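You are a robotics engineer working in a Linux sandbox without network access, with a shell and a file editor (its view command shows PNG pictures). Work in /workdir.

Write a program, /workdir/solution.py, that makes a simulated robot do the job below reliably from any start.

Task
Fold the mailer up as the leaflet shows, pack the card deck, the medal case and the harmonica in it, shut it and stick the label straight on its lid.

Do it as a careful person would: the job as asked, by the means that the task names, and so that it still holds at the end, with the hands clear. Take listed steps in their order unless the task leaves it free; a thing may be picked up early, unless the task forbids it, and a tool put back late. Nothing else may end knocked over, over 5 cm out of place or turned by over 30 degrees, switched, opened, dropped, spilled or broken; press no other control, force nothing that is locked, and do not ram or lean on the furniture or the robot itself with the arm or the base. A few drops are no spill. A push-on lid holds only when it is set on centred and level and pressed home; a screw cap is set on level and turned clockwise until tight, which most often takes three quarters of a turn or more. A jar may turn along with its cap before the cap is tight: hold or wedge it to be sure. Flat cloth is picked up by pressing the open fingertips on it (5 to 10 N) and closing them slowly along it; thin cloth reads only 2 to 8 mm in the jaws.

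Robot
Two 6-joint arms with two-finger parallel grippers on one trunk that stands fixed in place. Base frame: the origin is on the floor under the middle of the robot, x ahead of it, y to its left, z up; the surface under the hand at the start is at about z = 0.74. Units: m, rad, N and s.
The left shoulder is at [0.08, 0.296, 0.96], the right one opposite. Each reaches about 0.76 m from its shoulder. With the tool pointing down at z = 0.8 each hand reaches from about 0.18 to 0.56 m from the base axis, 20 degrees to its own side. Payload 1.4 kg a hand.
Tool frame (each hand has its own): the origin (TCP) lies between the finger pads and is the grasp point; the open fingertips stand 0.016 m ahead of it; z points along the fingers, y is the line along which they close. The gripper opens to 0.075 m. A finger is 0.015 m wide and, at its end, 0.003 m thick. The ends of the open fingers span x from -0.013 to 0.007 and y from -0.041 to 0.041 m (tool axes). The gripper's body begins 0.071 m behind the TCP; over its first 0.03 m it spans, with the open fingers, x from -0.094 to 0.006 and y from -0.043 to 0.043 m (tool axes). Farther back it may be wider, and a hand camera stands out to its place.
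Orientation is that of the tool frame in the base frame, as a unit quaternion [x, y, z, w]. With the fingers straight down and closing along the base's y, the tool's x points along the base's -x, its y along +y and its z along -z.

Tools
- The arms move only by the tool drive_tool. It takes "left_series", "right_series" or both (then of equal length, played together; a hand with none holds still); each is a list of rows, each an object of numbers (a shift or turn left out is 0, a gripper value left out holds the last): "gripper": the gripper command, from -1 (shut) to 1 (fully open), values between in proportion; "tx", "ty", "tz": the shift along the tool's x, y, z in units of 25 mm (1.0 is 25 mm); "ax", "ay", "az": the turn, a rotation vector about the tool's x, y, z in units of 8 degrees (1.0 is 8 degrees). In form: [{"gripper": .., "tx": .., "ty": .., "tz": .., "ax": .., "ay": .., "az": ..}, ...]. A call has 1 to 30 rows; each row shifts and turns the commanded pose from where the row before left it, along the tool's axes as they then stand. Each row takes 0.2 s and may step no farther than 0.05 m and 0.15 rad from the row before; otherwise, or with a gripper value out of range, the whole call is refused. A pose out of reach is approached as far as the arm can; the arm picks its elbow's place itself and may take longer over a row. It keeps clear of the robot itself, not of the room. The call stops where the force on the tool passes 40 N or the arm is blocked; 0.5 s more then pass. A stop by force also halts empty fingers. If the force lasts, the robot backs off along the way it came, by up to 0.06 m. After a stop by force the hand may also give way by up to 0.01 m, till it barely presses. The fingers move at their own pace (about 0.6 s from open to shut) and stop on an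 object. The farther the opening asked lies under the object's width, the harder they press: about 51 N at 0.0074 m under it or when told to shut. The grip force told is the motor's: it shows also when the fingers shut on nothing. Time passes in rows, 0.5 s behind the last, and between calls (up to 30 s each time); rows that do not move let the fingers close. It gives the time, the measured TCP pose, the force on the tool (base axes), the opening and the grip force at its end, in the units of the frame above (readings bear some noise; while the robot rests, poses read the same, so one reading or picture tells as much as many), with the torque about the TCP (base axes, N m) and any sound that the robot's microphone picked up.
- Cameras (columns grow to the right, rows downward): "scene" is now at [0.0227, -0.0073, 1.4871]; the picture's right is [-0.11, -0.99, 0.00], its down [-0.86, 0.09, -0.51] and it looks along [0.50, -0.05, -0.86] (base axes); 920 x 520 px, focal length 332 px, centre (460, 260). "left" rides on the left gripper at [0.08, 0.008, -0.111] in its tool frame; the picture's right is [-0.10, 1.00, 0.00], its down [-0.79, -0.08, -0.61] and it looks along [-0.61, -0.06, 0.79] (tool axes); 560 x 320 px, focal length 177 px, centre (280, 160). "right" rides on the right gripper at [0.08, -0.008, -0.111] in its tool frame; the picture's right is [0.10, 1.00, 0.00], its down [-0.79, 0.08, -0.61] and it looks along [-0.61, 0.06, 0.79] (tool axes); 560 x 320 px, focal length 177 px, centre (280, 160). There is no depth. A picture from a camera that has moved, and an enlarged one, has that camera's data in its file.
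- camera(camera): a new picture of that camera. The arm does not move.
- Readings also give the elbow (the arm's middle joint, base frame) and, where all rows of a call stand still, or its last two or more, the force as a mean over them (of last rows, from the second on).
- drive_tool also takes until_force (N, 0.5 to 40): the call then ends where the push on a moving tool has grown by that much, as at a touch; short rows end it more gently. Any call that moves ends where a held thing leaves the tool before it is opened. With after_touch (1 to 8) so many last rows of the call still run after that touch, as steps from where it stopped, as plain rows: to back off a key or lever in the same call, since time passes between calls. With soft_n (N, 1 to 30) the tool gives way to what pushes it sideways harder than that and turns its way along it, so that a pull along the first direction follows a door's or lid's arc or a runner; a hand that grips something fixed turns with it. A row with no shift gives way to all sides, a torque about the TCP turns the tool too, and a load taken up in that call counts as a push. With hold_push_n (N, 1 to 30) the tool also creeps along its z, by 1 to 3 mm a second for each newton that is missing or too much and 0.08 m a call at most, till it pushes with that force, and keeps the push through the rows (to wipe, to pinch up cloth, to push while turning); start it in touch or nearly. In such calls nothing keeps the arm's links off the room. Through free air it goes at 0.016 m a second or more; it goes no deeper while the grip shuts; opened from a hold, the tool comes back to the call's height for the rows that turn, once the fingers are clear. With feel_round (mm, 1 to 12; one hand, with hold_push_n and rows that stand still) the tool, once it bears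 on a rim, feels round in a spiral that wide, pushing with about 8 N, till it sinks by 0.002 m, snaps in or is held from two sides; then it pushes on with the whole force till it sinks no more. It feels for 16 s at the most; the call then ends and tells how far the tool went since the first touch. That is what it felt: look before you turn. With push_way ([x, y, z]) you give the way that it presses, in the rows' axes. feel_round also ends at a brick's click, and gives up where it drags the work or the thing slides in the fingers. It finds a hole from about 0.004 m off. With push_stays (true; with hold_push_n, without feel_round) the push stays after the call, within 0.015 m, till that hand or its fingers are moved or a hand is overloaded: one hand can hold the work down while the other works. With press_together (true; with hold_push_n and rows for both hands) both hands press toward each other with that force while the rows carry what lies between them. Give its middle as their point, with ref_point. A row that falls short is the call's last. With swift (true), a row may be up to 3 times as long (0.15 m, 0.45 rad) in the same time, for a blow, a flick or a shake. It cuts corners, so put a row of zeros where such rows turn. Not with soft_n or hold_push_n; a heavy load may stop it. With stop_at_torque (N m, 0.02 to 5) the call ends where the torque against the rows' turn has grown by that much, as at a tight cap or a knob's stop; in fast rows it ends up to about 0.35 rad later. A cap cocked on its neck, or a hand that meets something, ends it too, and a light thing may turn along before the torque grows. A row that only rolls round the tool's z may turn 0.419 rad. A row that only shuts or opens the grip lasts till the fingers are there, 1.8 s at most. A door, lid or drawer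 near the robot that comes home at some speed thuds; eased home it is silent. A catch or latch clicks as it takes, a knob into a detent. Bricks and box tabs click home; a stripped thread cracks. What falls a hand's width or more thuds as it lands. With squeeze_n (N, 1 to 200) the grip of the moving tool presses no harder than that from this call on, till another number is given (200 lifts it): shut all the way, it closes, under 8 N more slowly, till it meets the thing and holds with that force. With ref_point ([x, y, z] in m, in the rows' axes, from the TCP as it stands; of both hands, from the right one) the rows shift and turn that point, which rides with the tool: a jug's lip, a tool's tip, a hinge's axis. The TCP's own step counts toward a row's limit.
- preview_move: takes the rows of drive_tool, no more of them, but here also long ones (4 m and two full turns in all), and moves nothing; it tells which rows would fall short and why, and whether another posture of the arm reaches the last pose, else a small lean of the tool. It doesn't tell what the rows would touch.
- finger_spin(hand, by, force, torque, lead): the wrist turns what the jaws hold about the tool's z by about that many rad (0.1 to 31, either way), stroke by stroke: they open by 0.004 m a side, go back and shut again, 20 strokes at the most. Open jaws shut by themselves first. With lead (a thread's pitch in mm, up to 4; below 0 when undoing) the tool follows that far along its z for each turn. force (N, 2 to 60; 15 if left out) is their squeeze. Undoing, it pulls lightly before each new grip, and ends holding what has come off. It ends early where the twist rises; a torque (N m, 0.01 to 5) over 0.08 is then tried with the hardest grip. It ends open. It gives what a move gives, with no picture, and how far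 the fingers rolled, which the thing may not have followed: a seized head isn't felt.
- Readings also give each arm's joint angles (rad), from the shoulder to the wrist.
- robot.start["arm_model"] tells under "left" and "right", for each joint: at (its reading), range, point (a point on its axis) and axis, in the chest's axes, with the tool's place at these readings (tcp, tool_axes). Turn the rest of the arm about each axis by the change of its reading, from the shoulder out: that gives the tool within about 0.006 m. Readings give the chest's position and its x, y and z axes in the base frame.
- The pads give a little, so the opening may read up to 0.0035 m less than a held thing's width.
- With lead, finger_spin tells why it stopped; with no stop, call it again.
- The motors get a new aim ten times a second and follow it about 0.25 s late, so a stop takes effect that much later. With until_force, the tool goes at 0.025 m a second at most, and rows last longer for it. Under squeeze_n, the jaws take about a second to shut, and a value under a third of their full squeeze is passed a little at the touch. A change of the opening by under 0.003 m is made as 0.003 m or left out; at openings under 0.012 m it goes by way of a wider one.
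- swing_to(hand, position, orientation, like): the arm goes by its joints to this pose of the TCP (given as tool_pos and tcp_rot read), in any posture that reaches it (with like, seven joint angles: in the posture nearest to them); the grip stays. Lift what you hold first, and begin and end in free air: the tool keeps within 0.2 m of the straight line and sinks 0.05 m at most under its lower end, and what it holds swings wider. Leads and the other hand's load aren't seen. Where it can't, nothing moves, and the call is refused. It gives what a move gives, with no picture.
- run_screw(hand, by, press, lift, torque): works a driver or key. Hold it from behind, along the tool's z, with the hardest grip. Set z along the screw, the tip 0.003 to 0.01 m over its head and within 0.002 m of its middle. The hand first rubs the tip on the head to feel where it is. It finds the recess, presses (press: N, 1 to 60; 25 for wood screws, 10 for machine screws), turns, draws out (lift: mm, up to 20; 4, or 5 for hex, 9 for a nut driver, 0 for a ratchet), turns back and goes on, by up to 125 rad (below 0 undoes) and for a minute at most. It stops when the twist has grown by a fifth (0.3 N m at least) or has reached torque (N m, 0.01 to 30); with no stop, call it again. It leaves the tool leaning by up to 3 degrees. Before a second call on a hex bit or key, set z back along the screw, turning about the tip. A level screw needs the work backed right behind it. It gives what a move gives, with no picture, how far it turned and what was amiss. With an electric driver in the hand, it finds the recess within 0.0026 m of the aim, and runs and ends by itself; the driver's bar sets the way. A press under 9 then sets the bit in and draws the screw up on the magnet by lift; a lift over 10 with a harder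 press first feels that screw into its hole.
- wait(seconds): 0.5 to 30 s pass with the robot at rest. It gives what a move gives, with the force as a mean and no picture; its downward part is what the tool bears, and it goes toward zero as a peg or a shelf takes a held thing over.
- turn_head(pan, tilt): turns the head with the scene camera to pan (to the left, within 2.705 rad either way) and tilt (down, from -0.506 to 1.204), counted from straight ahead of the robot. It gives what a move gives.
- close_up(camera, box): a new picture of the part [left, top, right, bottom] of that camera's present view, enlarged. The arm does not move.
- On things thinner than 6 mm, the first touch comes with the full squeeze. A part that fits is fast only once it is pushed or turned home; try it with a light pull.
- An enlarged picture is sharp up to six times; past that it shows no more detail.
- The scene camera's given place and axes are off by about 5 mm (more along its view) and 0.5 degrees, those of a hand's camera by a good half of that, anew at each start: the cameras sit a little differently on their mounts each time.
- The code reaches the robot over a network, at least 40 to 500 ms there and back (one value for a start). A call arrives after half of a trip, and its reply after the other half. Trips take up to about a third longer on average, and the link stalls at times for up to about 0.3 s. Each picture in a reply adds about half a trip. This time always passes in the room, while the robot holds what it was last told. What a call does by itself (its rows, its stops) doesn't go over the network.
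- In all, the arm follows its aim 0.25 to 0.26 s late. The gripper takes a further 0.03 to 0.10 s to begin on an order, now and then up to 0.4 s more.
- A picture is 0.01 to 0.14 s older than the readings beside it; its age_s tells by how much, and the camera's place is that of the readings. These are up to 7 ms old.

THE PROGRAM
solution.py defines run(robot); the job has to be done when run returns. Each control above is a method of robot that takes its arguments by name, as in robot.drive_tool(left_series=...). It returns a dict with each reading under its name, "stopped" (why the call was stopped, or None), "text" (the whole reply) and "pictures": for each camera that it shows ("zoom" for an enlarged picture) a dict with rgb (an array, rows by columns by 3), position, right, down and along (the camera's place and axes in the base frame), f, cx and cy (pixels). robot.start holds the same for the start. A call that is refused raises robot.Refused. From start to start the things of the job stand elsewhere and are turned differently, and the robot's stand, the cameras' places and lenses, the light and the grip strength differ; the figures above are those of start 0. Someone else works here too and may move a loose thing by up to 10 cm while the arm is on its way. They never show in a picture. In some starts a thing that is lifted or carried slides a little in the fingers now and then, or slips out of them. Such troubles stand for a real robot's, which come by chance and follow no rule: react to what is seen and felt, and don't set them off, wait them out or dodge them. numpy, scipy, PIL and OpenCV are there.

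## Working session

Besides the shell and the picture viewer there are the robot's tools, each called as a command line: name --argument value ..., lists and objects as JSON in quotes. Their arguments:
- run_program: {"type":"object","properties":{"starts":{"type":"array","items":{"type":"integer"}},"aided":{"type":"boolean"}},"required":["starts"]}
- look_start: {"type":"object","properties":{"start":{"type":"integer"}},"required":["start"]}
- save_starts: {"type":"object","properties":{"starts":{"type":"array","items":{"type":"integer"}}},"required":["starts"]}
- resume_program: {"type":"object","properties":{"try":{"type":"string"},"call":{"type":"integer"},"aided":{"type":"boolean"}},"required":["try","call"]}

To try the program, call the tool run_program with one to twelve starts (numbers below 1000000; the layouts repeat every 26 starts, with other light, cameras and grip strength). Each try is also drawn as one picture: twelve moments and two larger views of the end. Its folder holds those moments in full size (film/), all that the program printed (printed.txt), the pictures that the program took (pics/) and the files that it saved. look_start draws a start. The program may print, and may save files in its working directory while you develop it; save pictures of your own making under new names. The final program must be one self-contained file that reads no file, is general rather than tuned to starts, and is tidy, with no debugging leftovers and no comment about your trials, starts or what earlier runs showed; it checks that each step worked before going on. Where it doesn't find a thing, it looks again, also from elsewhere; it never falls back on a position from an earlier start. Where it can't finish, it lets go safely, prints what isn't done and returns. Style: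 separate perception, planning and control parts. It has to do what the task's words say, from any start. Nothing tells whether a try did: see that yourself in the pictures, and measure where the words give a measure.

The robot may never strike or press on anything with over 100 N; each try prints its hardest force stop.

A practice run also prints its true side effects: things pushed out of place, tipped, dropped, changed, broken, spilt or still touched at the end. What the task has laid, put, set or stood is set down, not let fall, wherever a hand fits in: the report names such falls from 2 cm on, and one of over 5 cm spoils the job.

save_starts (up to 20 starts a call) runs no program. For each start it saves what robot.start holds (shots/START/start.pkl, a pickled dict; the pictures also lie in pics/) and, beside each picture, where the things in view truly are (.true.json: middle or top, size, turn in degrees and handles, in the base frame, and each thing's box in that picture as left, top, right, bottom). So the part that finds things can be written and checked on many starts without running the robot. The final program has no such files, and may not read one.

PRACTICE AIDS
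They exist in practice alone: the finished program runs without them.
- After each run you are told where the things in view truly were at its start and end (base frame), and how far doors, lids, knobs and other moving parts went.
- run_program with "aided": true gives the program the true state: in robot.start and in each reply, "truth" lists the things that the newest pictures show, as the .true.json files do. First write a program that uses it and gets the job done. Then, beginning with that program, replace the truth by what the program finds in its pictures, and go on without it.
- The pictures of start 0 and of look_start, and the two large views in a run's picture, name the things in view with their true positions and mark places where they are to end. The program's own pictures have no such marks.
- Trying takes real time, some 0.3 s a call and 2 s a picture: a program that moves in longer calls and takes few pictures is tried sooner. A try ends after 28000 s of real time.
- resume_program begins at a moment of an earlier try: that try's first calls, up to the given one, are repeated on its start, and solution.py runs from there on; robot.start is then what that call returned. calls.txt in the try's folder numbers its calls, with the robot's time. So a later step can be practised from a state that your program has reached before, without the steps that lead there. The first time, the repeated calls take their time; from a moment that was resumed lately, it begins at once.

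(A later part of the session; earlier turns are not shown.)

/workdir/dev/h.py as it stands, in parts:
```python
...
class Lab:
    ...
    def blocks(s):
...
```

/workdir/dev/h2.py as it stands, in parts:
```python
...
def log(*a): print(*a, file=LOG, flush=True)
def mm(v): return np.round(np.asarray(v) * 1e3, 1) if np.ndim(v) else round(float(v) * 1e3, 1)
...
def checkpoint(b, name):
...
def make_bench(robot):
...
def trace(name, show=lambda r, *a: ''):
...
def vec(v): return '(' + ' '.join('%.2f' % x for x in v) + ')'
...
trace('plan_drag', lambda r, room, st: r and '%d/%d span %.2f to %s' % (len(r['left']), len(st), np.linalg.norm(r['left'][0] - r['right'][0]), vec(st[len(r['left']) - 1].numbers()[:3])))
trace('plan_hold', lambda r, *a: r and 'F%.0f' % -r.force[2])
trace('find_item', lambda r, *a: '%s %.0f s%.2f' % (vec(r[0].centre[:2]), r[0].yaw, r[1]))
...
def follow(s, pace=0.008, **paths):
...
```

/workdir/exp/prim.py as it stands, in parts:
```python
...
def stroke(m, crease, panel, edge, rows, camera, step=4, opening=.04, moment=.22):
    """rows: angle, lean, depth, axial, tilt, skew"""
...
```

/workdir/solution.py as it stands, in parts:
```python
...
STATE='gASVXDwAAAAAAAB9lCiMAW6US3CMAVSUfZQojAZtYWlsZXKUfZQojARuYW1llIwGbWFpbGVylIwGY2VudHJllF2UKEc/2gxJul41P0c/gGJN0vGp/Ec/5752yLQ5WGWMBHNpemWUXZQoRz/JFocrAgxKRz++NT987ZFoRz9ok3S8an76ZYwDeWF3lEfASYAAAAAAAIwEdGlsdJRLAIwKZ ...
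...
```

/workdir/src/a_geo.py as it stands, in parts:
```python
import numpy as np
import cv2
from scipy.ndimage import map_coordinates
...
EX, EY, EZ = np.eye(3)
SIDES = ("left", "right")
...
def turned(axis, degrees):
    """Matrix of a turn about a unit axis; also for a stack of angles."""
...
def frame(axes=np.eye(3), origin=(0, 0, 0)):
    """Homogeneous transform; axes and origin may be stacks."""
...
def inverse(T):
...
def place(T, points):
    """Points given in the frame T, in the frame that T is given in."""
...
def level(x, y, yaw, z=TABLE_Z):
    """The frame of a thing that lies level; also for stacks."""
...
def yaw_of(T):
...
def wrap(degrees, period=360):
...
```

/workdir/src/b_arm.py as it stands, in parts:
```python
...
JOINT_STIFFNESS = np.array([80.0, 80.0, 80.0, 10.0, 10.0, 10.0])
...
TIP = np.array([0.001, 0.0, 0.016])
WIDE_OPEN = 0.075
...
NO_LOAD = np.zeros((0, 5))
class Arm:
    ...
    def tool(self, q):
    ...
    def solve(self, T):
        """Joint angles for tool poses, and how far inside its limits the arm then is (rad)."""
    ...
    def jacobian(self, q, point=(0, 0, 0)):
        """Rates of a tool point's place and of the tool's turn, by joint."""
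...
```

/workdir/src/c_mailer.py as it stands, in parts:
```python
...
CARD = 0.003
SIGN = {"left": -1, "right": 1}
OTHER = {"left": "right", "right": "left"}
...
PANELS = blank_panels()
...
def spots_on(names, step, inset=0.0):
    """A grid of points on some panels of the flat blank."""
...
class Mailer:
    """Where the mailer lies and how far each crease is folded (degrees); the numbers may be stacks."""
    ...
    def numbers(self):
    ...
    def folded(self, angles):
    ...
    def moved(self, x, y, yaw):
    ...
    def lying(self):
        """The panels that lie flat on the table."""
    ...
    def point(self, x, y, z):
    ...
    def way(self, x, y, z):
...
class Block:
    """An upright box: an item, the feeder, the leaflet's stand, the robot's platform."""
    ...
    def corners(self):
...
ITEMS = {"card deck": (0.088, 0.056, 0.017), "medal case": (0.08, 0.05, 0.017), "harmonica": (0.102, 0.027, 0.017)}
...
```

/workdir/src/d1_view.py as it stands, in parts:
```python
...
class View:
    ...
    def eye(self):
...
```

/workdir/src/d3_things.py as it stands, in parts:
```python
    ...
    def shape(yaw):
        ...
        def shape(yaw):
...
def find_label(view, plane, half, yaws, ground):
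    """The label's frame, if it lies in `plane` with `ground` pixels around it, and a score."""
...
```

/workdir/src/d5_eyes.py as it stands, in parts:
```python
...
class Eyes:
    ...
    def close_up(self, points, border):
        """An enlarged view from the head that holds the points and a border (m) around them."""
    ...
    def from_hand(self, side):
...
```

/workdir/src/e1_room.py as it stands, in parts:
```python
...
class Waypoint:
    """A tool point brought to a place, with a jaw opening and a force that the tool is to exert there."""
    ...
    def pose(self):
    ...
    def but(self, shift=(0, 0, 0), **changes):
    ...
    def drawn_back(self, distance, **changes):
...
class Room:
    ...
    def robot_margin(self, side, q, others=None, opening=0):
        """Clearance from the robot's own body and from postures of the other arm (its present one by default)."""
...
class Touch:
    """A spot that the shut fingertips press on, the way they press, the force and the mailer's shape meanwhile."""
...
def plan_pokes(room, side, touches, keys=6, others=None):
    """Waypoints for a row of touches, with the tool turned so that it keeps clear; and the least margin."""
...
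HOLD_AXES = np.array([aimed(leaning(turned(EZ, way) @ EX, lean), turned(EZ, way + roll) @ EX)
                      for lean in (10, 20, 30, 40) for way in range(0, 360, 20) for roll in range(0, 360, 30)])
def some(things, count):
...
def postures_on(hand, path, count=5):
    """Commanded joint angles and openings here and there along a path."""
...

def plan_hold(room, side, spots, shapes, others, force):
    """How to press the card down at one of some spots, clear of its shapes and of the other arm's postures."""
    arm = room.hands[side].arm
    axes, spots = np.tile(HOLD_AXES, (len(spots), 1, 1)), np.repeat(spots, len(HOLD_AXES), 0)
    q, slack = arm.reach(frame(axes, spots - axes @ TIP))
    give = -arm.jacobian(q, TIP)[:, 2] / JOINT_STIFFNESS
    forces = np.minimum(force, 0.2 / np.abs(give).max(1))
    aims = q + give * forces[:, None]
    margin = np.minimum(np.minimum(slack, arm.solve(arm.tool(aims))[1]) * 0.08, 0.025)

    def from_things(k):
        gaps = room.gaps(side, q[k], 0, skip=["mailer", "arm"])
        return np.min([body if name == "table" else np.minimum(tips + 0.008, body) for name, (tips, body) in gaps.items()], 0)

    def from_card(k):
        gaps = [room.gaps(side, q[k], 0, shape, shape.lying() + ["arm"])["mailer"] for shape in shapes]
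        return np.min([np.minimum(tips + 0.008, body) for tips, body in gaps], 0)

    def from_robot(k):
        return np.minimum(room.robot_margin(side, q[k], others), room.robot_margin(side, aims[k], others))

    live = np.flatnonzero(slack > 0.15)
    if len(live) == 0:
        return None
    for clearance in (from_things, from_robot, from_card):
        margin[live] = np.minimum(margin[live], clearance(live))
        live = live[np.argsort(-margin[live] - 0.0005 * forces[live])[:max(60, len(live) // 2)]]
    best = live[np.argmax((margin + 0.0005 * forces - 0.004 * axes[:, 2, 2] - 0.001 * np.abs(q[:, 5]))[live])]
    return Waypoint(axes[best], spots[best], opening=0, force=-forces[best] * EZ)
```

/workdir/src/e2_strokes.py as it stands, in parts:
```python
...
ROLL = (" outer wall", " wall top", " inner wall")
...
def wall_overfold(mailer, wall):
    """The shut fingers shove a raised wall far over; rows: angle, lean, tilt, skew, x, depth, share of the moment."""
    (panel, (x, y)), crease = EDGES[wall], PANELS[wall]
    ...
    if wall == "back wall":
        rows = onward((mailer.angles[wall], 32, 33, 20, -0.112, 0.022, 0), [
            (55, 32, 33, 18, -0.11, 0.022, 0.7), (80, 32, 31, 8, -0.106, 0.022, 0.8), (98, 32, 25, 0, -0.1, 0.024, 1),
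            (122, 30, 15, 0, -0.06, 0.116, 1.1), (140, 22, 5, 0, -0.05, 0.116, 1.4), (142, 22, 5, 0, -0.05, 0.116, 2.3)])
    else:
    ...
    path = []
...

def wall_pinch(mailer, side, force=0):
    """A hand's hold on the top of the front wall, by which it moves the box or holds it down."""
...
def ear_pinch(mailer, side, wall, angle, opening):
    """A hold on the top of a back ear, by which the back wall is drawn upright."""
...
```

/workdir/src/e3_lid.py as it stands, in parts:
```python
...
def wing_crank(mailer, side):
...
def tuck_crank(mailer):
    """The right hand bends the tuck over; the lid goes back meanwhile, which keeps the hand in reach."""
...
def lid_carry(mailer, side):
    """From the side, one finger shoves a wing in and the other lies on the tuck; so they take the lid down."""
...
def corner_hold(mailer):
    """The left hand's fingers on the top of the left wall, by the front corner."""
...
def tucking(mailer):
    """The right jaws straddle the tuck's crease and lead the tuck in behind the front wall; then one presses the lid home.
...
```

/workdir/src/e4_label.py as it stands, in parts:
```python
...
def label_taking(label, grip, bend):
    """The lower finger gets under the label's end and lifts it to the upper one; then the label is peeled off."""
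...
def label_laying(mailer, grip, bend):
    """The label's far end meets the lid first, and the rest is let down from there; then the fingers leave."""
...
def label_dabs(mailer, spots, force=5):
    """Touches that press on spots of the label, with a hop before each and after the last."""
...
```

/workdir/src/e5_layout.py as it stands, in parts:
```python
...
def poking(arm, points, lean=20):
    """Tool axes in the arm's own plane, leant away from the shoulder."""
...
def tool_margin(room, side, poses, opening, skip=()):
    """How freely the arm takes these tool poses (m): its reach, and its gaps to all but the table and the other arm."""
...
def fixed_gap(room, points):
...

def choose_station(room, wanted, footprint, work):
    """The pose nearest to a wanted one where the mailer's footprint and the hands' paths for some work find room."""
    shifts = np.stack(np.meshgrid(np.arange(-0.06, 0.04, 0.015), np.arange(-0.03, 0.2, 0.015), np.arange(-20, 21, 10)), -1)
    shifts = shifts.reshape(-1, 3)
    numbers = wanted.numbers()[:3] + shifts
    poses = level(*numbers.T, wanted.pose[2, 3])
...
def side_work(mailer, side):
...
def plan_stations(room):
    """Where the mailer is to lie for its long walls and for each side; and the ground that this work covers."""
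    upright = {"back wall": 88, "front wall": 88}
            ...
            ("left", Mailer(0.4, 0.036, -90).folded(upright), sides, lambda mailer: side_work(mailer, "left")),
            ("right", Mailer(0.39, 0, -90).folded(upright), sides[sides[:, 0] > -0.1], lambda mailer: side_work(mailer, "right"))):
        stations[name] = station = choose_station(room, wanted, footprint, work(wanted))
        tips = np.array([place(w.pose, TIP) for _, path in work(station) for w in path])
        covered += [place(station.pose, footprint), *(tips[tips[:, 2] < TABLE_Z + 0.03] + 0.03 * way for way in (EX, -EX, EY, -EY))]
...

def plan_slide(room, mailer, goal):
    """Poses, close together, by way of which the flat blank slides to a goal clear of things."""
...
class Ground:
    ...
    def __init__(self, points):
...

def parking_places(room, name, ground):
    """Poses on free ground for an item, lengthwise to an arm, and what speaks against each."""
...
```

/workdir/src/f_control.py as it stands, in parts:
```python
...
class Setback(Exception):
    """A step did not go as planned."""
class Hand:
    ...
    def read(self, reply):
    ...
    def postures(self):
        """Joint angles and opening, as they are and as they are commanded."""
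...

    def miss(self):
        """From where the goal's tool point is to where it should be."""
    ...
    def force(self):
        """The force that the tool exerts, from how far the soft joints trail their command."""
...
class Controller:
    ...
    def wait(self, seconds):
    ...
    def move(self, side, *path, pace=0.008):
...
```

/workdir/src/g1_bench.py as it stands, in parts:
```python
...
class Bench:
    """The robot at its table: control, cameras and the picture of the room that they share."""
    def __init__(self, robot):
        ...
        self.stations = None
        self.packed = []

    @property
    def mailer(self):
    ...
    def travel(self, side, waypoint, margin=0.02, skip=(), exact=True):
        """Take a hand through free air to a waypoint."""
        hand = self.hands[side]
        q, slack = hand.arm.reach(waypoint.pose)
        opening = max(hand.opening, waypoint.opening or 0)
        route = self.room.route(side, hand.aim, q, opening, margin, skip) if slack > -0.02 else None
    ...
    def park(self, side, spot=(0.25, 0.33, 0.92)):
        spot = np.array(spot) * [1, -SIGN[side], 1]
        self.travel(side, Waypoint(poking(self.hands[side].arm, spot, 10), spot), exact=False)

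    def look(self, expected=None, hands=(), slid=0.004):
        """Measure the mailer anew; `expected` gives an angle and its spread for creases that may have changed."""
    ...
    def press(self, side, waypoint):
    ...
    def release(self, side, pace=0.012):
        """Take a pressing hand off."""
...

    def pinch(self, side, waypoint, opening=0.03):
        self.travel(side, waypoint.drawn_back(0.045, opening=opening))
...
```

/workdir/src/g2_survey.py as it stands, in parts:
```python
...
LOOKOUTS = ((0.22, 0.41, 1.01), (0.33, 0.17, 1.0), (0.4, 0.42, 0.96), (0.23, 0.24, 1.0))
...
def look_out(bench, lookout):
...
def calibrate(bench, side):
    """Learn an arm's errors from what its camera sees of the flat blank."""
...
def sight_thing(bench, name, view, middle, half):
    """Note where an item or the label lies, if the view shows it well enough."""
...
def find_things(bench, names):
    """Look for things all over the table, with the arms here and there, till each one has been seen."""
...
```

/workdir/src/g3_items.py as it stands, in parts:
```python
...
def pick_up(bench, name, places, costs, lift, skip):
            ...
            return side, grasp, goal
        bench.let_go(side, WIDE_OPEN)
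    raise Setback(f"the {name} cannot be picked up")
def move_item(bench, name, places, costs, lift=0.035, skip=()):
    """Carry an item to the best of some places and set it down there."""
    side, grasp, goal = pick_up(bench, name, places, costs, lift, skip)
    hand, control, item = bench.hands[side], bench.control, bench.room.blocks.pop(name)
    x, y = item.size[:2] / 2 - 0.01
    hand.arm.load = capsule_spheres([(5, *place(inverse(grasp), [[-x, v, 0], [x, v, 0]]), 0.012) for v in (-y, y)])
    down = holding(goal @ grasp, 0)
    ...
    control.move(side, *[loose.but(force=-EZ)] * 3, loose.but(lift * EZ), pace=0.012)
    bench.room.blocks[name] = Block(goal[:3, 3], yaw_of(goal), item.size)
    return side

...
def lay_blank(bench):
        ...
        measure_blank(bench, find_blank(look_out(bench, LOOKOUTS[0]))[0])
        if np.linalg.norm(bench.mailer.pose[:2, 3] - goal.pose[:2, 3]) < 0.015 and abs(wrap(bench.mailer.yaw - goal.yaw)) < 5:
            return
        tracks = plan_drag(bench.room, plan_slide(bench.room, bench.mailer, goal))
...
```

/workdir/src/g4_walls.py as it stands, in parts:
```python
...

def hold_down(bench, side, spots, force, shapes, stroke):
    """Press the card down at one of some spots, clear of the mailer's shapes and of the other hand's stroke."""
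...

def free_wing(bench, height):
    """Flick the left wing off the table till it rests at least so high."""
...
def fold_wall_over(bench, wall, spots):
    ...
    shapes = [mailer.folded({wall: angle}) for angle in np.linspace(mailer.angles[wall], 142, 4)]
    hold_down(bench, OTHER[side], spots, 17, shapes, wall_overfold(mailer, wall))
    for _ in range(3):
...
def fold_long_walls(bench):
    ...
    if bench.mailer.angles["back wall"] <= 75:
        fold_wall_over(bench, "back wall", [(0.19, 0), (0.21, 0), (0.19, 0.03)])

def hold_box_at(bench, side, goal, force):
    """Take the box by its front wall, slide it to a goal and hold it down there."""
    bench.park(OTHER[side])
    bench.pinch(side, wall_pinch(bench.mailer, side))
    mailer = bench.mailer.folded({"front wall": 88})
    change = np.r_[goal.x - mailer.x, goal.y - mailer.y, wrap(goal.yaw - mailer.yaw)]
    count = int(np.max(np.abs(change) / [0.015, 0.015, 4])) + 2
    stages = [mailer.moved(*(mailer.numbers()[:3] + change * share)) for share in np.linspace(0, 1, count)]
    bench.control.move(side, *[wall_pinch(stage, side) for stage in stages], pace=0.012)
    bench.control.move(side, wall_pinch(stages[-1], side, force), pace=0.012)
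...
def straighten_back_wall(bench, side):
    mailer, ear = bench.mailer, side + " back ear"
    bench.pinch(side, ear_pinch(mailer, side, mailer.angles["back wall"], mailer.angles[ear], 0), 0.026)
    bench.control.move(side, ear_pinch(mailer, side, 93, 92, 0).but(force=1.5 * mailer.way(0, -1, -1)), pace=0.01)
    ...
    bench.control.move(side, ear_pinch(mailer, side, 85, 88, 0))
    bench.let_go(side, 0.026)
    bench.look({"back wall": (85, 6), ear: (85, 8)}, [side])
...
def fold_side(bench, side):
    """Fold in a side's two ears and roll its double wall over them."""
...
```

```bash
cd /workdir; python3 - <<'E'
def sub(p,*pairs):
    s=open(p).read()
    for a,b in pairs:
        assert s.count(a)==1,(p,a,s.count(a)); s=s.replace(a,b)
    open(p,'w').write(s)
def cut(p,a,b,new):
    s=open(p).read();i=s.index(a);j=s.index(b,i) if b else len(s);open(p,'w').write(s[:i]+new+s[j:])
cut('src/e1_room.py','def plan_hold',None,'''def plan_hold(room, side, spots, shapes, others, force, opening):
    """How to press the card down at one of some spots, clear of its shapes and of the other arm's postures.

    Open jaws press with both tips, which keeps the card from swivelling. Gives the waypoint and its margin."""
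    arm, choices = room.hands[side].arm, HOLD_AXES[np.abs(HOLD_AXES[:, 2, 1]) * opening < 1e-6]
    axes, spots = np.tile(choices, (len(spots), 1, 1)), np.repeat(spots, len(choices), 0)
    q, slack = arm.reach(frame(axes, spots - axes @ TIP))
    give = -arm.jacobian(q, TIP)[:, 2] / JOINT_STIFFNESS
    forces = np.minimum(force, 0.2 / np.abs(give).max(1))
    aims = q + give * forces[:, None]
    margin = np.minimum(np.minimum(slack, arm.solve(arm.tool(aims))[1]) * 0.08, 0.025)

    def from_things(k):
        gaps = room.gaps(side, q[k], opening, skip=["mailer", "arm"])
        return np.min([body if name == "table" else np.minimum(tips + 0.008, body) for name, (tips, body) in gaps.items()], 0)

    def from_card(k):
        gaps = [room.gaps(side, q[k], opening, shape, shape.lying() + ["arm"])["mailer"] for shape in shapes]
        return np.min([np.minimum(tips + 0.008, body) for tips, body in gaps], 0)

    def from_robot(k):
        return np.minimum(*(room.robot_margin(side, angles[k], others, opening) for angles in (q, aims)))

    live = np.flatnonzero(slack > 0.15)
    if len(live) == 0:
        return None, -np.inf
    for clearance in (from_things, from_robot, from_card):
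        margin[live] = np.minimum(margin[live], clearance(live))
        live = live[np.argsort(-margin[live] - 0.0005 * forces[live])[:max(60, len(live) // 2)]]
    best = live[np.argmax((margin + 0.0005 * forces - 0.004 * axes[:, 2, 2] - 0.001 * np.abs(q[:, 5]))[live])]
    return Waypoint(axes[best], spots[best], opening=opening, force=-forces[best] * EZ), margin[best]
''')
sub('src/e2_strokes.py',('''(55, 32, 33, 18, -0.11, 0.022, 0.7), (80, 32, 31, 8, -0.106, 0.022, 0.8), (98, 32, 25, 0, -0.1, 0.024, 1),
            (122, 30, 15, 0, -0.06, 0.116, 1.1),''','''(55, 32, 33, 18, -0.11, 0.022, 0.7), (76, 32, 31, 8, -0.106, 0.022, 0.8), (98, 32, 25, 0, -0.09, 0.05, 1),
            (126, 30, 15, 0, -0.06, 0.116, 1.1),'''))
cut('src/g4_walls.py','def hold_down','def free_wing','''def hold_down(bench, side, spots, force, shapes, stroke, opening=0):
    """Press the card down at one of some spots, clear of the mailer's shapes and of the other hand's stroke."""
    spots = place(bench.mailer.pose, [(x, y, CARD / 2) for x, y in spots])
    others = postures_on(bench.hands[OTHER[side]], stroke)
    hold, margin = plan_hold(bench.room, side, spots, some(shapes, 4), others, force, opening)
    if opening and margin < 0.008:
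        hold, margin = plan_hold(bench.room, side, spots, some(shapes, 4), others, force, 0)
    if hold is None:
        raise Setback("the mailer cannot be held down")
    bench.park(OTHER[side])
    bench.press(side, hold)


''')
sub('src/g4_walls.py',('spots, 17, shapes, wall_overfold(mailer, wall))','spots, 19, shapes, wall_overfold(mailer, wall), 0.06)'),
 ('[(0.19, 0), (0.21, 0), (0.19, 0.03)]','[(0.18, 0), (0.195, 0), (0.21, 0), (0.19, 0.015)]'))
sub('src/e5_layout.py',
 ('''def choose_station(room, wanted, footprint, work):
    """The pose nearest to a wanted one where the mailer's footprint and the hands' paths for some work find room."""
    shifts = np.stack(np.meshgrid(np.arange(-0.06, 0.04, 0.015), np.arange(-0.03, 0.2, 0.015), np.arange(-20, 21, 10)), -1)
    shifts = shifts.reshape(-1, 3)
''','''def choose_station(room, wanted, footprint, work, turns=(-20, -10, 0, 10, 20)):
    """The pose nearest to a wanted one where the mailer's footprint and the hands' paths for some work find room."""
    shifts = np.stack(np.meshgrid(np.arange(-0.06, 0.04, 0.015), np.arange(-0.03, 0.2, 0.015), turns), -1).reshape(-1, 3)
'''),
 ('''        stations[name] = station = choose_station(room, wanted, footprint, work(wanted))
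''','''        turns = np.arange(-2, 3) * (5 if name == "lid" else 10)
        stations[name] = station = choose_station(room, wanted, footprint, work(wanted), turns)
'''),(', turns=(-20, -10, 0, 10, 20)):',', turns):'),
 ('''lambda mailer: side_work(mailer, "right"))):''','''lambda mailer: side_work(mailer, "right")),
            ("lid", Mailer(0.425, 0, -90).folded(upright), PANELS["base"].corners, lid_work)):'''),
 ('''"""Where the mailer is to lie for its long walls and for each side; and''','''"""Where the mailer is to lie for its long walls, each side and its lid; and'''),
 ('''def plan_slide(''','''def plan_label(room, label):
    """A grip on the label, its bends for taking and for laying it, and where the shut box is to stand for that."""
    def best_bend(stroke, bends):
        paths = [sum(stroke(bend), []) for bend in bends]
        poses = np.array([[w.pose for w in path] for path in paths])
        margins = np.minimum(tool_margin(room, "right", poses, 0.01, ["mailer", "feeder", *ITEMS]).min(1), 0.012)
        merits = margins - 0.0002 * np.abs(np.array(bends) - bends[0])
        return merits.max(), bends[np.argmax(merits)]

    plans = []
    for grip in ((-30, -1), (-15, -1), (30, 1), (15, 1), (0, 1)):
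        taking = best_bend(lambda bend: label_taking(label, grip, bend), (36, 28, 44, 52))
        for box in (room.mailer, *(room.mailer.moved(*pose) for pose in ((0.43, 0, -90), (0.44, 0, -68), (0.44, 0.04, -65)))):
            laying = best_bend(lambda bend: label_laying(box, grip, bend), (28, 36, 44))
            crowding = max(0.07 - fixed_gap(room, place(box.pose, spots_on(["base"], 0.02))).min(), 0)
            plans.append((taking[0] + laying[0] - 0.004 * (box is not room.mailer) - 0.3 * crowding, grip, taking[1], laying[1], box))
    return max(plans, key=lambda plan: plan[0])[1:]


def stages_to(mailer, goal):
    """Poses of the mailer, close together, on the straight way to a goal."""
    change = np.r_[goal.x - mailer.x, goal.y - mailer.y, wrap(goal.yaw - mailer.yaw)]
    count = int(np.max(np.abs(change) / [0.015, 0.015, 4])) + 2
    return [mailer.moved(*(mailer.numbers()[:3] + change * share)) for share in np.linspace(0, 1, count)]


def is_near(mailer, goal, distance=0.015, turn=5):
    return np.linalg.norm(mailer.pose[:2, 3] - goal.pose[:2, 3]) < distance and abs(wrap(mailer.yaw - goal.yaw)) < turn


def plan_slide('''),
 ('''def parking_places(''','''def packing_places(mailer, item, below):
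    """Poses for an item on a stack in the middle of the box, where wings and tuck pass it; and what speaks against each."""
    yaw, roll = (v.ravel() for v in np.meshgrid(np.arange(0, 360, 15), np.array([0, -1, 1]) * np.degrees(0.007 / item.size[1])))
    height = CARD / 2 + below + item.size[2] / 2 + item.size[1] / 2 * np.abs(np.sin(np.radians(roll)))
    poses = mailer.pose @ frame(turned(EZ, yaw) @ turned(EX, roll), height[:, None] * EZ + 0.003 * EY)
    reach = np.abs(place(level(0, 0, yaw), item.corners() @ np.eye(3) - item.centre)[..., 1]).max(1) * 0
    reach = item.size[0] / 2 * np.abs(np.sin(np.radians(yaw))) + item.size[1] / 2 * np.abs(np.cos(np.radians(yaw)))
    return poses, 0.0002 * np.abs(roll) + np.maximum(reach - 0.035, 0) * np.interp(below, [0.017, 0.034], [0.1, 0.6])


def parking_places('''),
 ('''    reach = np.abs(place(level(0, 0, yaw), item.corners() @ np.eye(3) - item.centre)[..., 1]).max(1) * 0
''',''))
sub('src/g3_items.py',('''        if np.linalg.norm(bench.mailer.pose[:2, 3] - goal.pose[:2, 3]) < 0.015 and abs(wrap(bench.mailer.yaw - goal.yaw)) < 5:
''','''        if is_near(bench.mailer, goal):
'''),
('''    hand, control, item = bench.hands[side], bench.control, bench.room.blocks.pop(name)
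''','''    hand, control, item = bench.hands[side], bench.control, bench.room.blocks.pop(name)
    bench.carried = name
'''),
('''    bench.room.blocks[name] = Block(goal[:3, 3], yaw_of(goal), item.size)
''','''    bench.room.blocks[name], bench.carried = Block(goal[:3, 3], yaw_of(goal), item.size), None
'''))
cut('src/g4_walls.py','''    mailer = bench.mailer.folded({"front wall": 88})
    change''','''    bench.control.move(side, *[wall_pinch(stage''','''    stages = stages_to(bench.mailer.folded({"front wall": 88}), goal)
''')
sub('src/g1_bench.py',('''        self.packed = []
''','''        self.packed = []
        self.carried = None
'''))
cut('src/g1_bench.py','    def pinch(',None,'''    def pinch(self, opening=0.03, **grips):
        """Shut the jaws of one or both hands on the card."""
        for side, waypoint in grips.items():
            self.travel(side, waypoint.drawn_back(0.045, opening=opening))
        self.control.follow(0.012, **{side: [w.slack(opening=opening)] + [w.slack(opening=0)] * 4 for side, w in grips.items()})
        if any(not 0.0007 < self.hands[side].opening < 0.006 for side in grips):
            raise Setback("the jaws have missed the card")

    def let_go(self, *sides, opening=0.03):
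        self.control.settings = {"squeeze_n": 200}
        places = {side: self.hands[side].here() for side in sides}
        self.control.follow(0.012, **{side: [w] + [w.but(opening=opening)] * 3 + [w.drawn_back(0.05, opening=opening)]
                                      for side, w in places.items()})

    def stand_back(self):
        """Let go of whatever the hands hold or press on, and park them."""
        for side, hand in self.hands.items():
            hand.arm.load = NO_LOAD
            if self.room.clearance(side, hand.q, hand.opening, skip=["arm", "platform", "trunk"]) < 0.025:
                with suppress(Setback):
                    self.let_go(side, opening=min(hand.opening + 0.015, WIDE_OPEN))
        for side in (*SIDES, *SIDES):
            with suppress(Setback):
                self.park(side)
''')
sub('src/g1_bench.py',('''        hand = self.hands[side]
        here = hand.goal.slack(target=place(hand.pose, hand.goal.point))
''','''        here = self.hands[side].here()
'''),('''        spot = np.array(spot) * [1, -SIGN[side], 1]
        self.travel(side, Waypoint(poking(self.hands[side].arm, spot, 10), spot), exact=False)''','''        hand, spot = self.hands[side], np.array(spot) * [1, -SIGN[side], 1]
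        parked = Waypoint(poking(hand.arm, spot, 10), spot)
        if not np.allclose(hand.goal.pose, parked.pose, atol=0.002):
            self.travel(side, parked, exact=False)'''))
sub('src/f_control.py',('''    def miss(self):''','''    def here(self):
        """The goal without its force, at the place that the tool has got to."""
        return self.goal.slack(-self.miss())

    def miss(self):'''))
sub('src/a_geo.py',('import numpy as np\n','from contextlib import suppress\n\nimport numpy as np\n'))
sub('src/g4_walls.py',('bench.pinch(side, wall_pinch(bench.mailer, side))','bench.pinch(**{side: wall_pinch(bench.mailer, side)})'),
 ('bench.pinch(side, ear_pinch(mailer, side, mailer.angles["back wall"], mailer.angles[ear], 0), 0.026)','bench.pinch(0.026, **{side: ear_pinch(mailer, side, mailer.angles["back wall"], mailer.angles[ear], 0)})'),
 ('bench.let_go(side, 0.026)','bench.let_go(side, opening=0.026)'))
sub('src/g3_items.py',('bench.let_go(side, WIDE_OPEN)','bench.let_go(side, opening=WIDE_OPEN)'))
E
cat > src/g5_lid.py <<'E'


# ======================================================================
# The job: packing and shutting the box
# ======================================================================

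def place_box(bench):
    """Bring the open box to where it is packed and shut."""
    for _ in range(3):
        if is_near(bench.mailer, bench.stations["lid"], 0.012, 3):
            return
        hold_box_at(bench, "left", bench.stations["lid"], 0)
        bench.let_go("left")
    raise Setback("the box cannot be moved into place")


def pack(bench):
    place_box(bench)
    for name in ITEMS:
        if name not in bench.packed:
            below = sum(ITEMS[other][2] for other in bench.packed)
            places, costs = packing_places(bench.mailer, bench.room.blocks[name], below)
            move_item(bench, name, places, costs, 0.1 - below, ["base", *bench.packed])
            bench.packed.append(name)
    bench.stand_back()
    bench.look({"lid": (bench.mailer.angles["lid"], 6)})


def bend_wings(bench):
    """Each hand holds a wing, and they bend them in by turns."""
    paths = {side: wing_crank(bench.mailer, side) for side in SIDES}
    bench.pinch(0.024, **{side: path[0] for side, path in paths.items()})
    bench.control.follow(0.012, **{side: path[:1] for side, path in paths.items()})
    for side, path in paths.items():
        bench.control.move(side, *path, *path[-1:4:-1], pace=0.012)
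    bench.room.mailer = bench.mailer.folded(dict.fromkeys(WINGS, 52))
    bench.let_go(*SIDES, opening=0.024)
    bench.look({**dict.fromkeys(WINGS, (52, 12)), "lid": (bench.mailer.angles["lid"], 6)}, SIDES)


def bend_tuck(bench):
    mailer, path = bench.mailer, tuck_crank(bench.mailer)
    bench.pinch(left=wall_pinch(mailer, "left"))
    bench.control.move("left", wall_pinch(mailer, "left", 10))
    bench.pinch(0.024, right=path[0])
    bench.control.move("right", *path, pace=0.012)
    bench.control.wait(10)
    bench.room.mailer = mailer.folded({"tuck flap": 62, "lid": -5})
    bench.control.move("right", tuck_crank(bench.mailer)[0], pace=0.012)
    bench.let_go("right", opening=0.024)
    bench.let_go("left")
    bench.look({"tuck flap": (65, 12), "lid": (-8, 8)}, ["right"])


def lower_lid(bench):
    """Take the lid down till its wings are caught between the side walls."""
    paths = {side: lid_carry(bench.mailer, side) for side in SIDES}
    for side, path in paths.items():
        bench.travel(side, path[0])
    bench.control.follow(**paths)
    bench.control.wait(12)
    bench.control.follow(**{side: [path[-2].slack(), *(path[-4].slack(out * bench.mailer.way(SIGN[side], 0, 0.5)) for out in (0, 0.012, 0.05))]
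                            for side, path in paths.items()})
    bench.look({**dict.fromkeys(WINGS, (85, 14)), "tuck flap": (66, 8), "lid": (30, 12)}, SIDES, 0.006)


def tuck_in(bench):
    control, hold, (leading, pressing) = bench.control, corner_hold(bench.mailer), tucking(bench.mailer)
    away = hold.slack(0.02 * EZ - 0.04 * bench.mailer.way(1, 0, 0))
    bench.travel("left", away)
    control.move("left", hold.slack(0.008 * EZ), hold.slack(), hold)
    bench.travel("right", leading[0].but(0.015 * EZ))
    control.move("right", *leading, *pressing[:2], pace=0.006)
    control.move("left", hold.slack(), away)
    control.move("right", *pressing[2:], pace=0.006)
    control.wait(3)
    bench.release("right")
    bench.stand_back()
    bench.look({"lid": (80, 15), "tuck flap": (80, 20)}, slid=0.008)


def lid_is_shut(mailer):
    return mailer.angles["lid"] > 84 and mailer.angles["tuck flap"] > 78


def shut_lid(bench):
    for _ in range(9):
        angles = bench.mailer.angles
        wings = min(angles[wing] for wing in WINGS)
        if lid_is_shut(bench.mailer):
            return
        if wings < 35:
            bend_wings(bench)
        elif angles["tuck flap"] < 45:
            bend_tuck(bench)
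        elif wings < 75 or angles["lid"] < 20:
            lower_lid(bench)
        else:
            tuck_in(bench)
    raise Setback("the lid does not shut")
E
cat > src/g6_label.py <<'E'


# ======================================================================
# The job: the label
# ======================================================================

def shift_shut_box(bench, goal):
    """Slide the shut box between a fingertip of each hand."""
    stages, paths = stages_to(bench.mailer, goal), {}
    for side, sign in SIGN.items():
        touches = [Touch(box.point(sign * 0.1, 0, 0.04), box.way(-sign, 0, 0), 5 * box.way(-sign, 0, 0), box) for box in stages]
        paths[side], _ = plan_pokes(bench.room, side, touches, 3)
        if paths[side] is None:
            raise Setback("the box cannot be shifted")
    for side, path in paths.items():
        bench.travel(side, path[0].slack(-0.004 * path[0].force + 0.01 * EZ))
    bench.control.follow(**{side: [path[0].slack(-0.001 * path[0].force), *path, path[-1].slack(),
                                   path[-1].slack(-0.004 * path[-1].force + 0.02 * EZ)] for side, path in paths.items()})
    bench.room.mailer = stages[-1]
    bench.stand_back()
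    bench.look(slid=0.008)


def take_label(bench, grip, bend):
    for _ in range(4):
        label = bench.label
        bench.travel("right", label_taking(label, grip, bend)[0][0].but(0.015 * EZ), 0.012)
        if not sight_thing(bench, "label", bench.eyes.from_hand("right"), label[:3, 3], (0.03, 0.03)):
            find_things(bench, ["label"])
        elif np.abs(bench.label - label)[:2, 3].max() < 0.012:
            closing, peeling = label_taking(bench.label, grip, bend)
            bench.control.move("right", *closing, pace=0.006)
            bench.control.move("right", *peeling)
            return
    raise Setback("the label is not to be seen from the hand")


def label_on_lid(bench):
    """The label's frame in that of its place on the lid, or None if it is not seen there."""
    goal = bench.mailer.pose @ LABEL_ON_LID
    view = bench.eyes.close_up(goal[:3, 3], 0.1)
    label, score = find_label(view, goal, (0.04, 0.04), np.arange(-30, 31, 3), view.card | view.table)
    return inverse(goal) @ label if score > 0.6 else None


def stick_label(bench):
    """The label clings to the fingers, so the left hand pins it to the lid before they let go."""
    if label_on_lid(bench) is not None:
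        return
    grip, taking_bend, laying_bend, box = plan_label(bench.room, bench.label)
    if box is not bench.mailer:
        shift_shut_box(bench, box)
    laying, leaving = label_laying(bench.mailer, grip, laying_bend)
    pin, _ = plan_pokes(bench.room, "left", label_dabs(bench.mailer, [(-0.01, 0.028)], 6), 2,
                        postures_on(bench.hands["right"], laying, 2))
    if pin is None:
        raise Setback("the label cannot be pinned")
    take_label(bench, grip, taking_bend)
    bench.travel("right", laying[0].but(0.02 * EZ))
    bench.control.move("right", *laying, pace=0.005)
    bench.press("left", pin[1])
    bench.control.move("right", *leaving, pace=0.005)
    bench.release("left")
    bench.stand_back()
    if label_on_lid(bench) is None:
        raise Setback("the label is not on the lid")


def press_label(bench):
    """Press the whole label down, from its far end to its near one."""
    label = label_on_lid(bench)
    if label is None:
        raise Setback("the label is not on the lid")
    grid = [(x * (-1) ** k, y, 0) for k, y in enumerate(np.linspace(0.036, -0.036, 5)) for x in (-0.024, 0, 0.024)]
    path, _ = plan_pokes(bench.room, "right", label_dabs(bench.mailer, place(label, grid)[:, :2]), 2)
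    if path is None:
        raise Setback("the label is out of reach")
    bench.travel("right", path[0].but(0.015 * EZ))
    bench.control.move("right", *[w for k, w in enumerate(path) for _ in range(1 + (k % 3 == 1))], pace=0.012)
    bench.release("right")
    bench.stand_back()
E
cat > src/h_run.py <<'E'


# ======================================================================
# The job: its steps
# ======================================================================

def side_creases(side):
    return ["back wall"] + [side + part for part in (" front ear", " back ear", *ROLL)]


# Each step goes on from whatever state the mailer is in; the creases are those that it may leave changed.
STEPS = (("find the mailer", find_mailer, None),
         ("calibrate the left arm", lambda bench: calibrate(bench, "left"), None),
         ("calibrate the right arm", lambda bench: calibrate(bench, "right"), None),
         ("make room for the mailer", clear_ground, None),
         ("lay the blank ready", lay_blank, None),
         ("fold the long walls", fold_long_walls, ["front wall", "back wall", "lid"]),
         ("fold the left side", lambda bench: fold_side(bench, "left"), side_creases("left")),
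         ("fold the right side", lambda bench: fold_side(bench, "right"), side_creases("right")),
         ("pack the items", pack, ["lid"]),
         ("shut the lid", shut_lid, ["lid", "tuck flap", *WINGS]),
         ("stick the label on", stick_label, ["lid"]),
         ("press the label down", press_label, ["lid"]))
TRIES = 5


def recover(bench, creases):
    """After a setback: take the hands away and see anew how the mailer and a lost item lie."""
    bench.stand_back()
    if creases:
        look_out(bench, LOOKOUTS[0])
        for spread, slid in ((25, 0.03), (10, 0.008)):
            bench.look({name: (bench.mailer.angles[name], spread) for name in creases}, slid=slid)
    if bench.carried:
        find_things(bench, [bench.carried])
        bench.carried = None


def carry_out(bench, step, creases):
    """Try a step till it works; gives what stood in its way the last time, or None."""
    trouble = None
    for _ in range(TRIES):
        try:
            if trouble:
                recover(bench, creases)
            step(bench)
            return None
        except (Setback, bench.robot.Refused) as setback:
            trouble = str(setback)
    return trouble


def run(robot):
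    bench = Bench(robot)
    for number, (name, step, creases) in enumerate(STEPS):
        trouble = carry_out(bench, step, creases)
        if trouble:
            bench.stand_back()
            print(f"Stopped, as {trouble}. Not done: " + "; ".join(name for name, _, _ in STEPS[number:]) + ".")
            return
    print("The mailer is folded, packed, shut and labelled.")
E
python3 - <<'E'
p='/workdir/dev/h2.py';s=open(p).read()
s=s.replace("trace('plan_hold', lambda r, *a: r and 'F%.0f' % -r.force[2])","trace('plan_hold', lambda r, *a: r[0] and 'F%.0f o%.0f m%.0f' % (-r[0].force[2], r[0].opening * 1e3, r[1] * 1e3))\ntrace('plan_label', lambda r, *a: '%s %s %s %s' % (*r[:3], vec(r[3].numbers()[:3])))\ntrace('label_on_lid', lambda r, b: (r is not None and '%s %.1f' % (mm(r[:2, 3]), yaw_of(r)), {k: v for k, v in b.robot.T.get('label', {}).items() if k in ('centre', 'yaw', 'tilt', 'foot_top_z')}))")
i=s.index('def go(')
s=s[:i]+'''_init = Setback.__init__
def setback_init(s, *a):
    Exception.__init__(s, *a); log('  SETBACK', BENCHES[-1].robot.n if BENCHES else '', *a, '<', ' '.join(f.name for f in traceback.extract_stack()[-7:-1] if f.name not in ('g', '<lambda>', 'follow', 'move', 'play', 'go', 'run', 'carry_out')))
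Setback.__init__ = setback_init
def go(robot, last=99, tries=None):
    global TRIES
    TRIES = tries or TRIES
    b = make_bench(robot); BENCHES.append(b); k0 = int(pickle.loads(base64.b64decode(STATE))['name'].split('_')[0]) if 'STATE' in globals() else 0
    vars(b).setdefault('carried', None)
    if b.stations and 'lid' not in b.stations: b.stations['lid'] = Mailer(.425, 0, -90)
    try:
        for k, (name, step, creases) in enumerate(STEPS[:last + 1]):
            if k < k0: continue
            if k > max(2, k0): checkpoint(b, str(k))
            log('==', k, name); trouble = carry_out(b, step, creases)
            if trouble: log('GAVE UP', k, trouble); print('GAVE UP', k, trouble); b.stand_back(); return
        checkpoint(b, str(k + 1)); print('DONE', k)
    except Exception: log('FAILED', b.robot.n, ''.join(l for l in traceback.format_exc().splitlines(True) if not l.startswith('    '))[-700:]); print('CRASH', k)
'''
open(p,'w').write(s)
E
cat dev/dry.py | cut -c1-220
```

```text
"""Dry run of solution.py: ideal robot, perception faked."""
import sys,os,re,io,time,numpy as np;sys.path.insert(0,'/workdir/dev');import u
from mock import mock_bench
from scipy.spatial.transform import Rotation as Ro
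class R:
    class Refused(Exception): pass
    def __init__(s,S): s.start=u.start(S);s.r={k:v for k,v in s.start.items() if k not in('truth','pictures')};s.rows=0;s.r['text']='';s.w={'left':0,'right':0}
    def drive_tool(s,**k):
        for h in('left','right'):
            for w in k.get(h+'_series') or []:
                A=Ro.from_quat(s.r[h+'_tcp_rot']);t=np.array([w.get(a,0) for a in('tx','ty','tz')])*.025;v=np.radians([w.get(a,0)*8 for a in('ax','ay','az')])
                assert np.linalg.norm(t)<=.05 and np.linalg.norm(v)<=.15
                s.r[h+'_tool_pos']=list(s.r[h+'_tool_pos']+A.apply(t));s.r[h+'_tcp_rot']=list((A*Ro.from_rotvec(v)).as_quat());s.rows+=1
                if 'gripper' in w:
                    if (w['gripper']+1)/2*.075>s.w[h]+.002 and s.r[h+'_width']<=s.w[h]: s.w[h]=0
                    s.r[h+'_width']=max(s.w[h],(w['gripper']+1)/2*.075)
        return dict(s.r)
    def __getattr__(s,n): return lambda **k:dict(s.r,pictures=s.start['pictures'])
os.makedirs('/tmp/dry%d'%os.getpid(),exist_ok=True);os.chdir('/tmp/dry%d'%os.getpid())
pat=sys.argv[2] if len(sys.argv)>2 else 'FAILED|File|Setback|Error'
for S in eval(sys.argv[1]):
    g={};exec(compile(open('/workdir/solution.py').read(),'solution.py','exec'),g);g.pop('STATE',0);r=R(S);m=mock_bench(g,S);t0=time.time()
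    def find_mailer(b): b.room.table,b.room.blocks,b.room.mailer,b.label=m.room.table,m.room.blocks,m.room.mailer,m.label
    g['STEPS']=(('',find_mailer),('',lambda b:0),('',lambda b:0))+g['STEPS'][3:]
    sight=lambda *a:True
    g['sight_thing']=sight;g['find_blank']=lambda v:(None,1);g['measure_blank']=lambda b,r:0
    for n in('overview','close_up','from_hand'): setattr(g['Eyes'],n,lambda s,*a:s.scene)
    g['fit_mailer']=lambda v,m,s:(m,s*0,0)
    pd=g['plan_drag']
    def plan_drag(room,st):
        t=pd(room,st);g['NEXT']=t and st[len(t['left'])-1];return t
    g['plan_drag']=plan_drag;da=g['drag_along']
    def drag(b,t,*a): da(b,t,*a);b.room.mailer=g['NEXT']
    g['drag_along']=drag;rel=g['Bench'].release;di=g['draw_item']
    def draw(b,n):
        di(b,n);B=b.room.blocks[n];b.room.blocks[n]=g['Block'](B.centre-[.1,0,0],B.yaw,B.size)
    g['draw_item']=draw
    exec(open('/workdir/dev/dryfix.py').read(),g)
    g['run'](r);print(S,'rows',r.rows,'t%.0f'%(time.time()-t0),'|'.join(l.strip() for l in open('log.txt') if re.search(pat,l))[-600:],flush=True)
```

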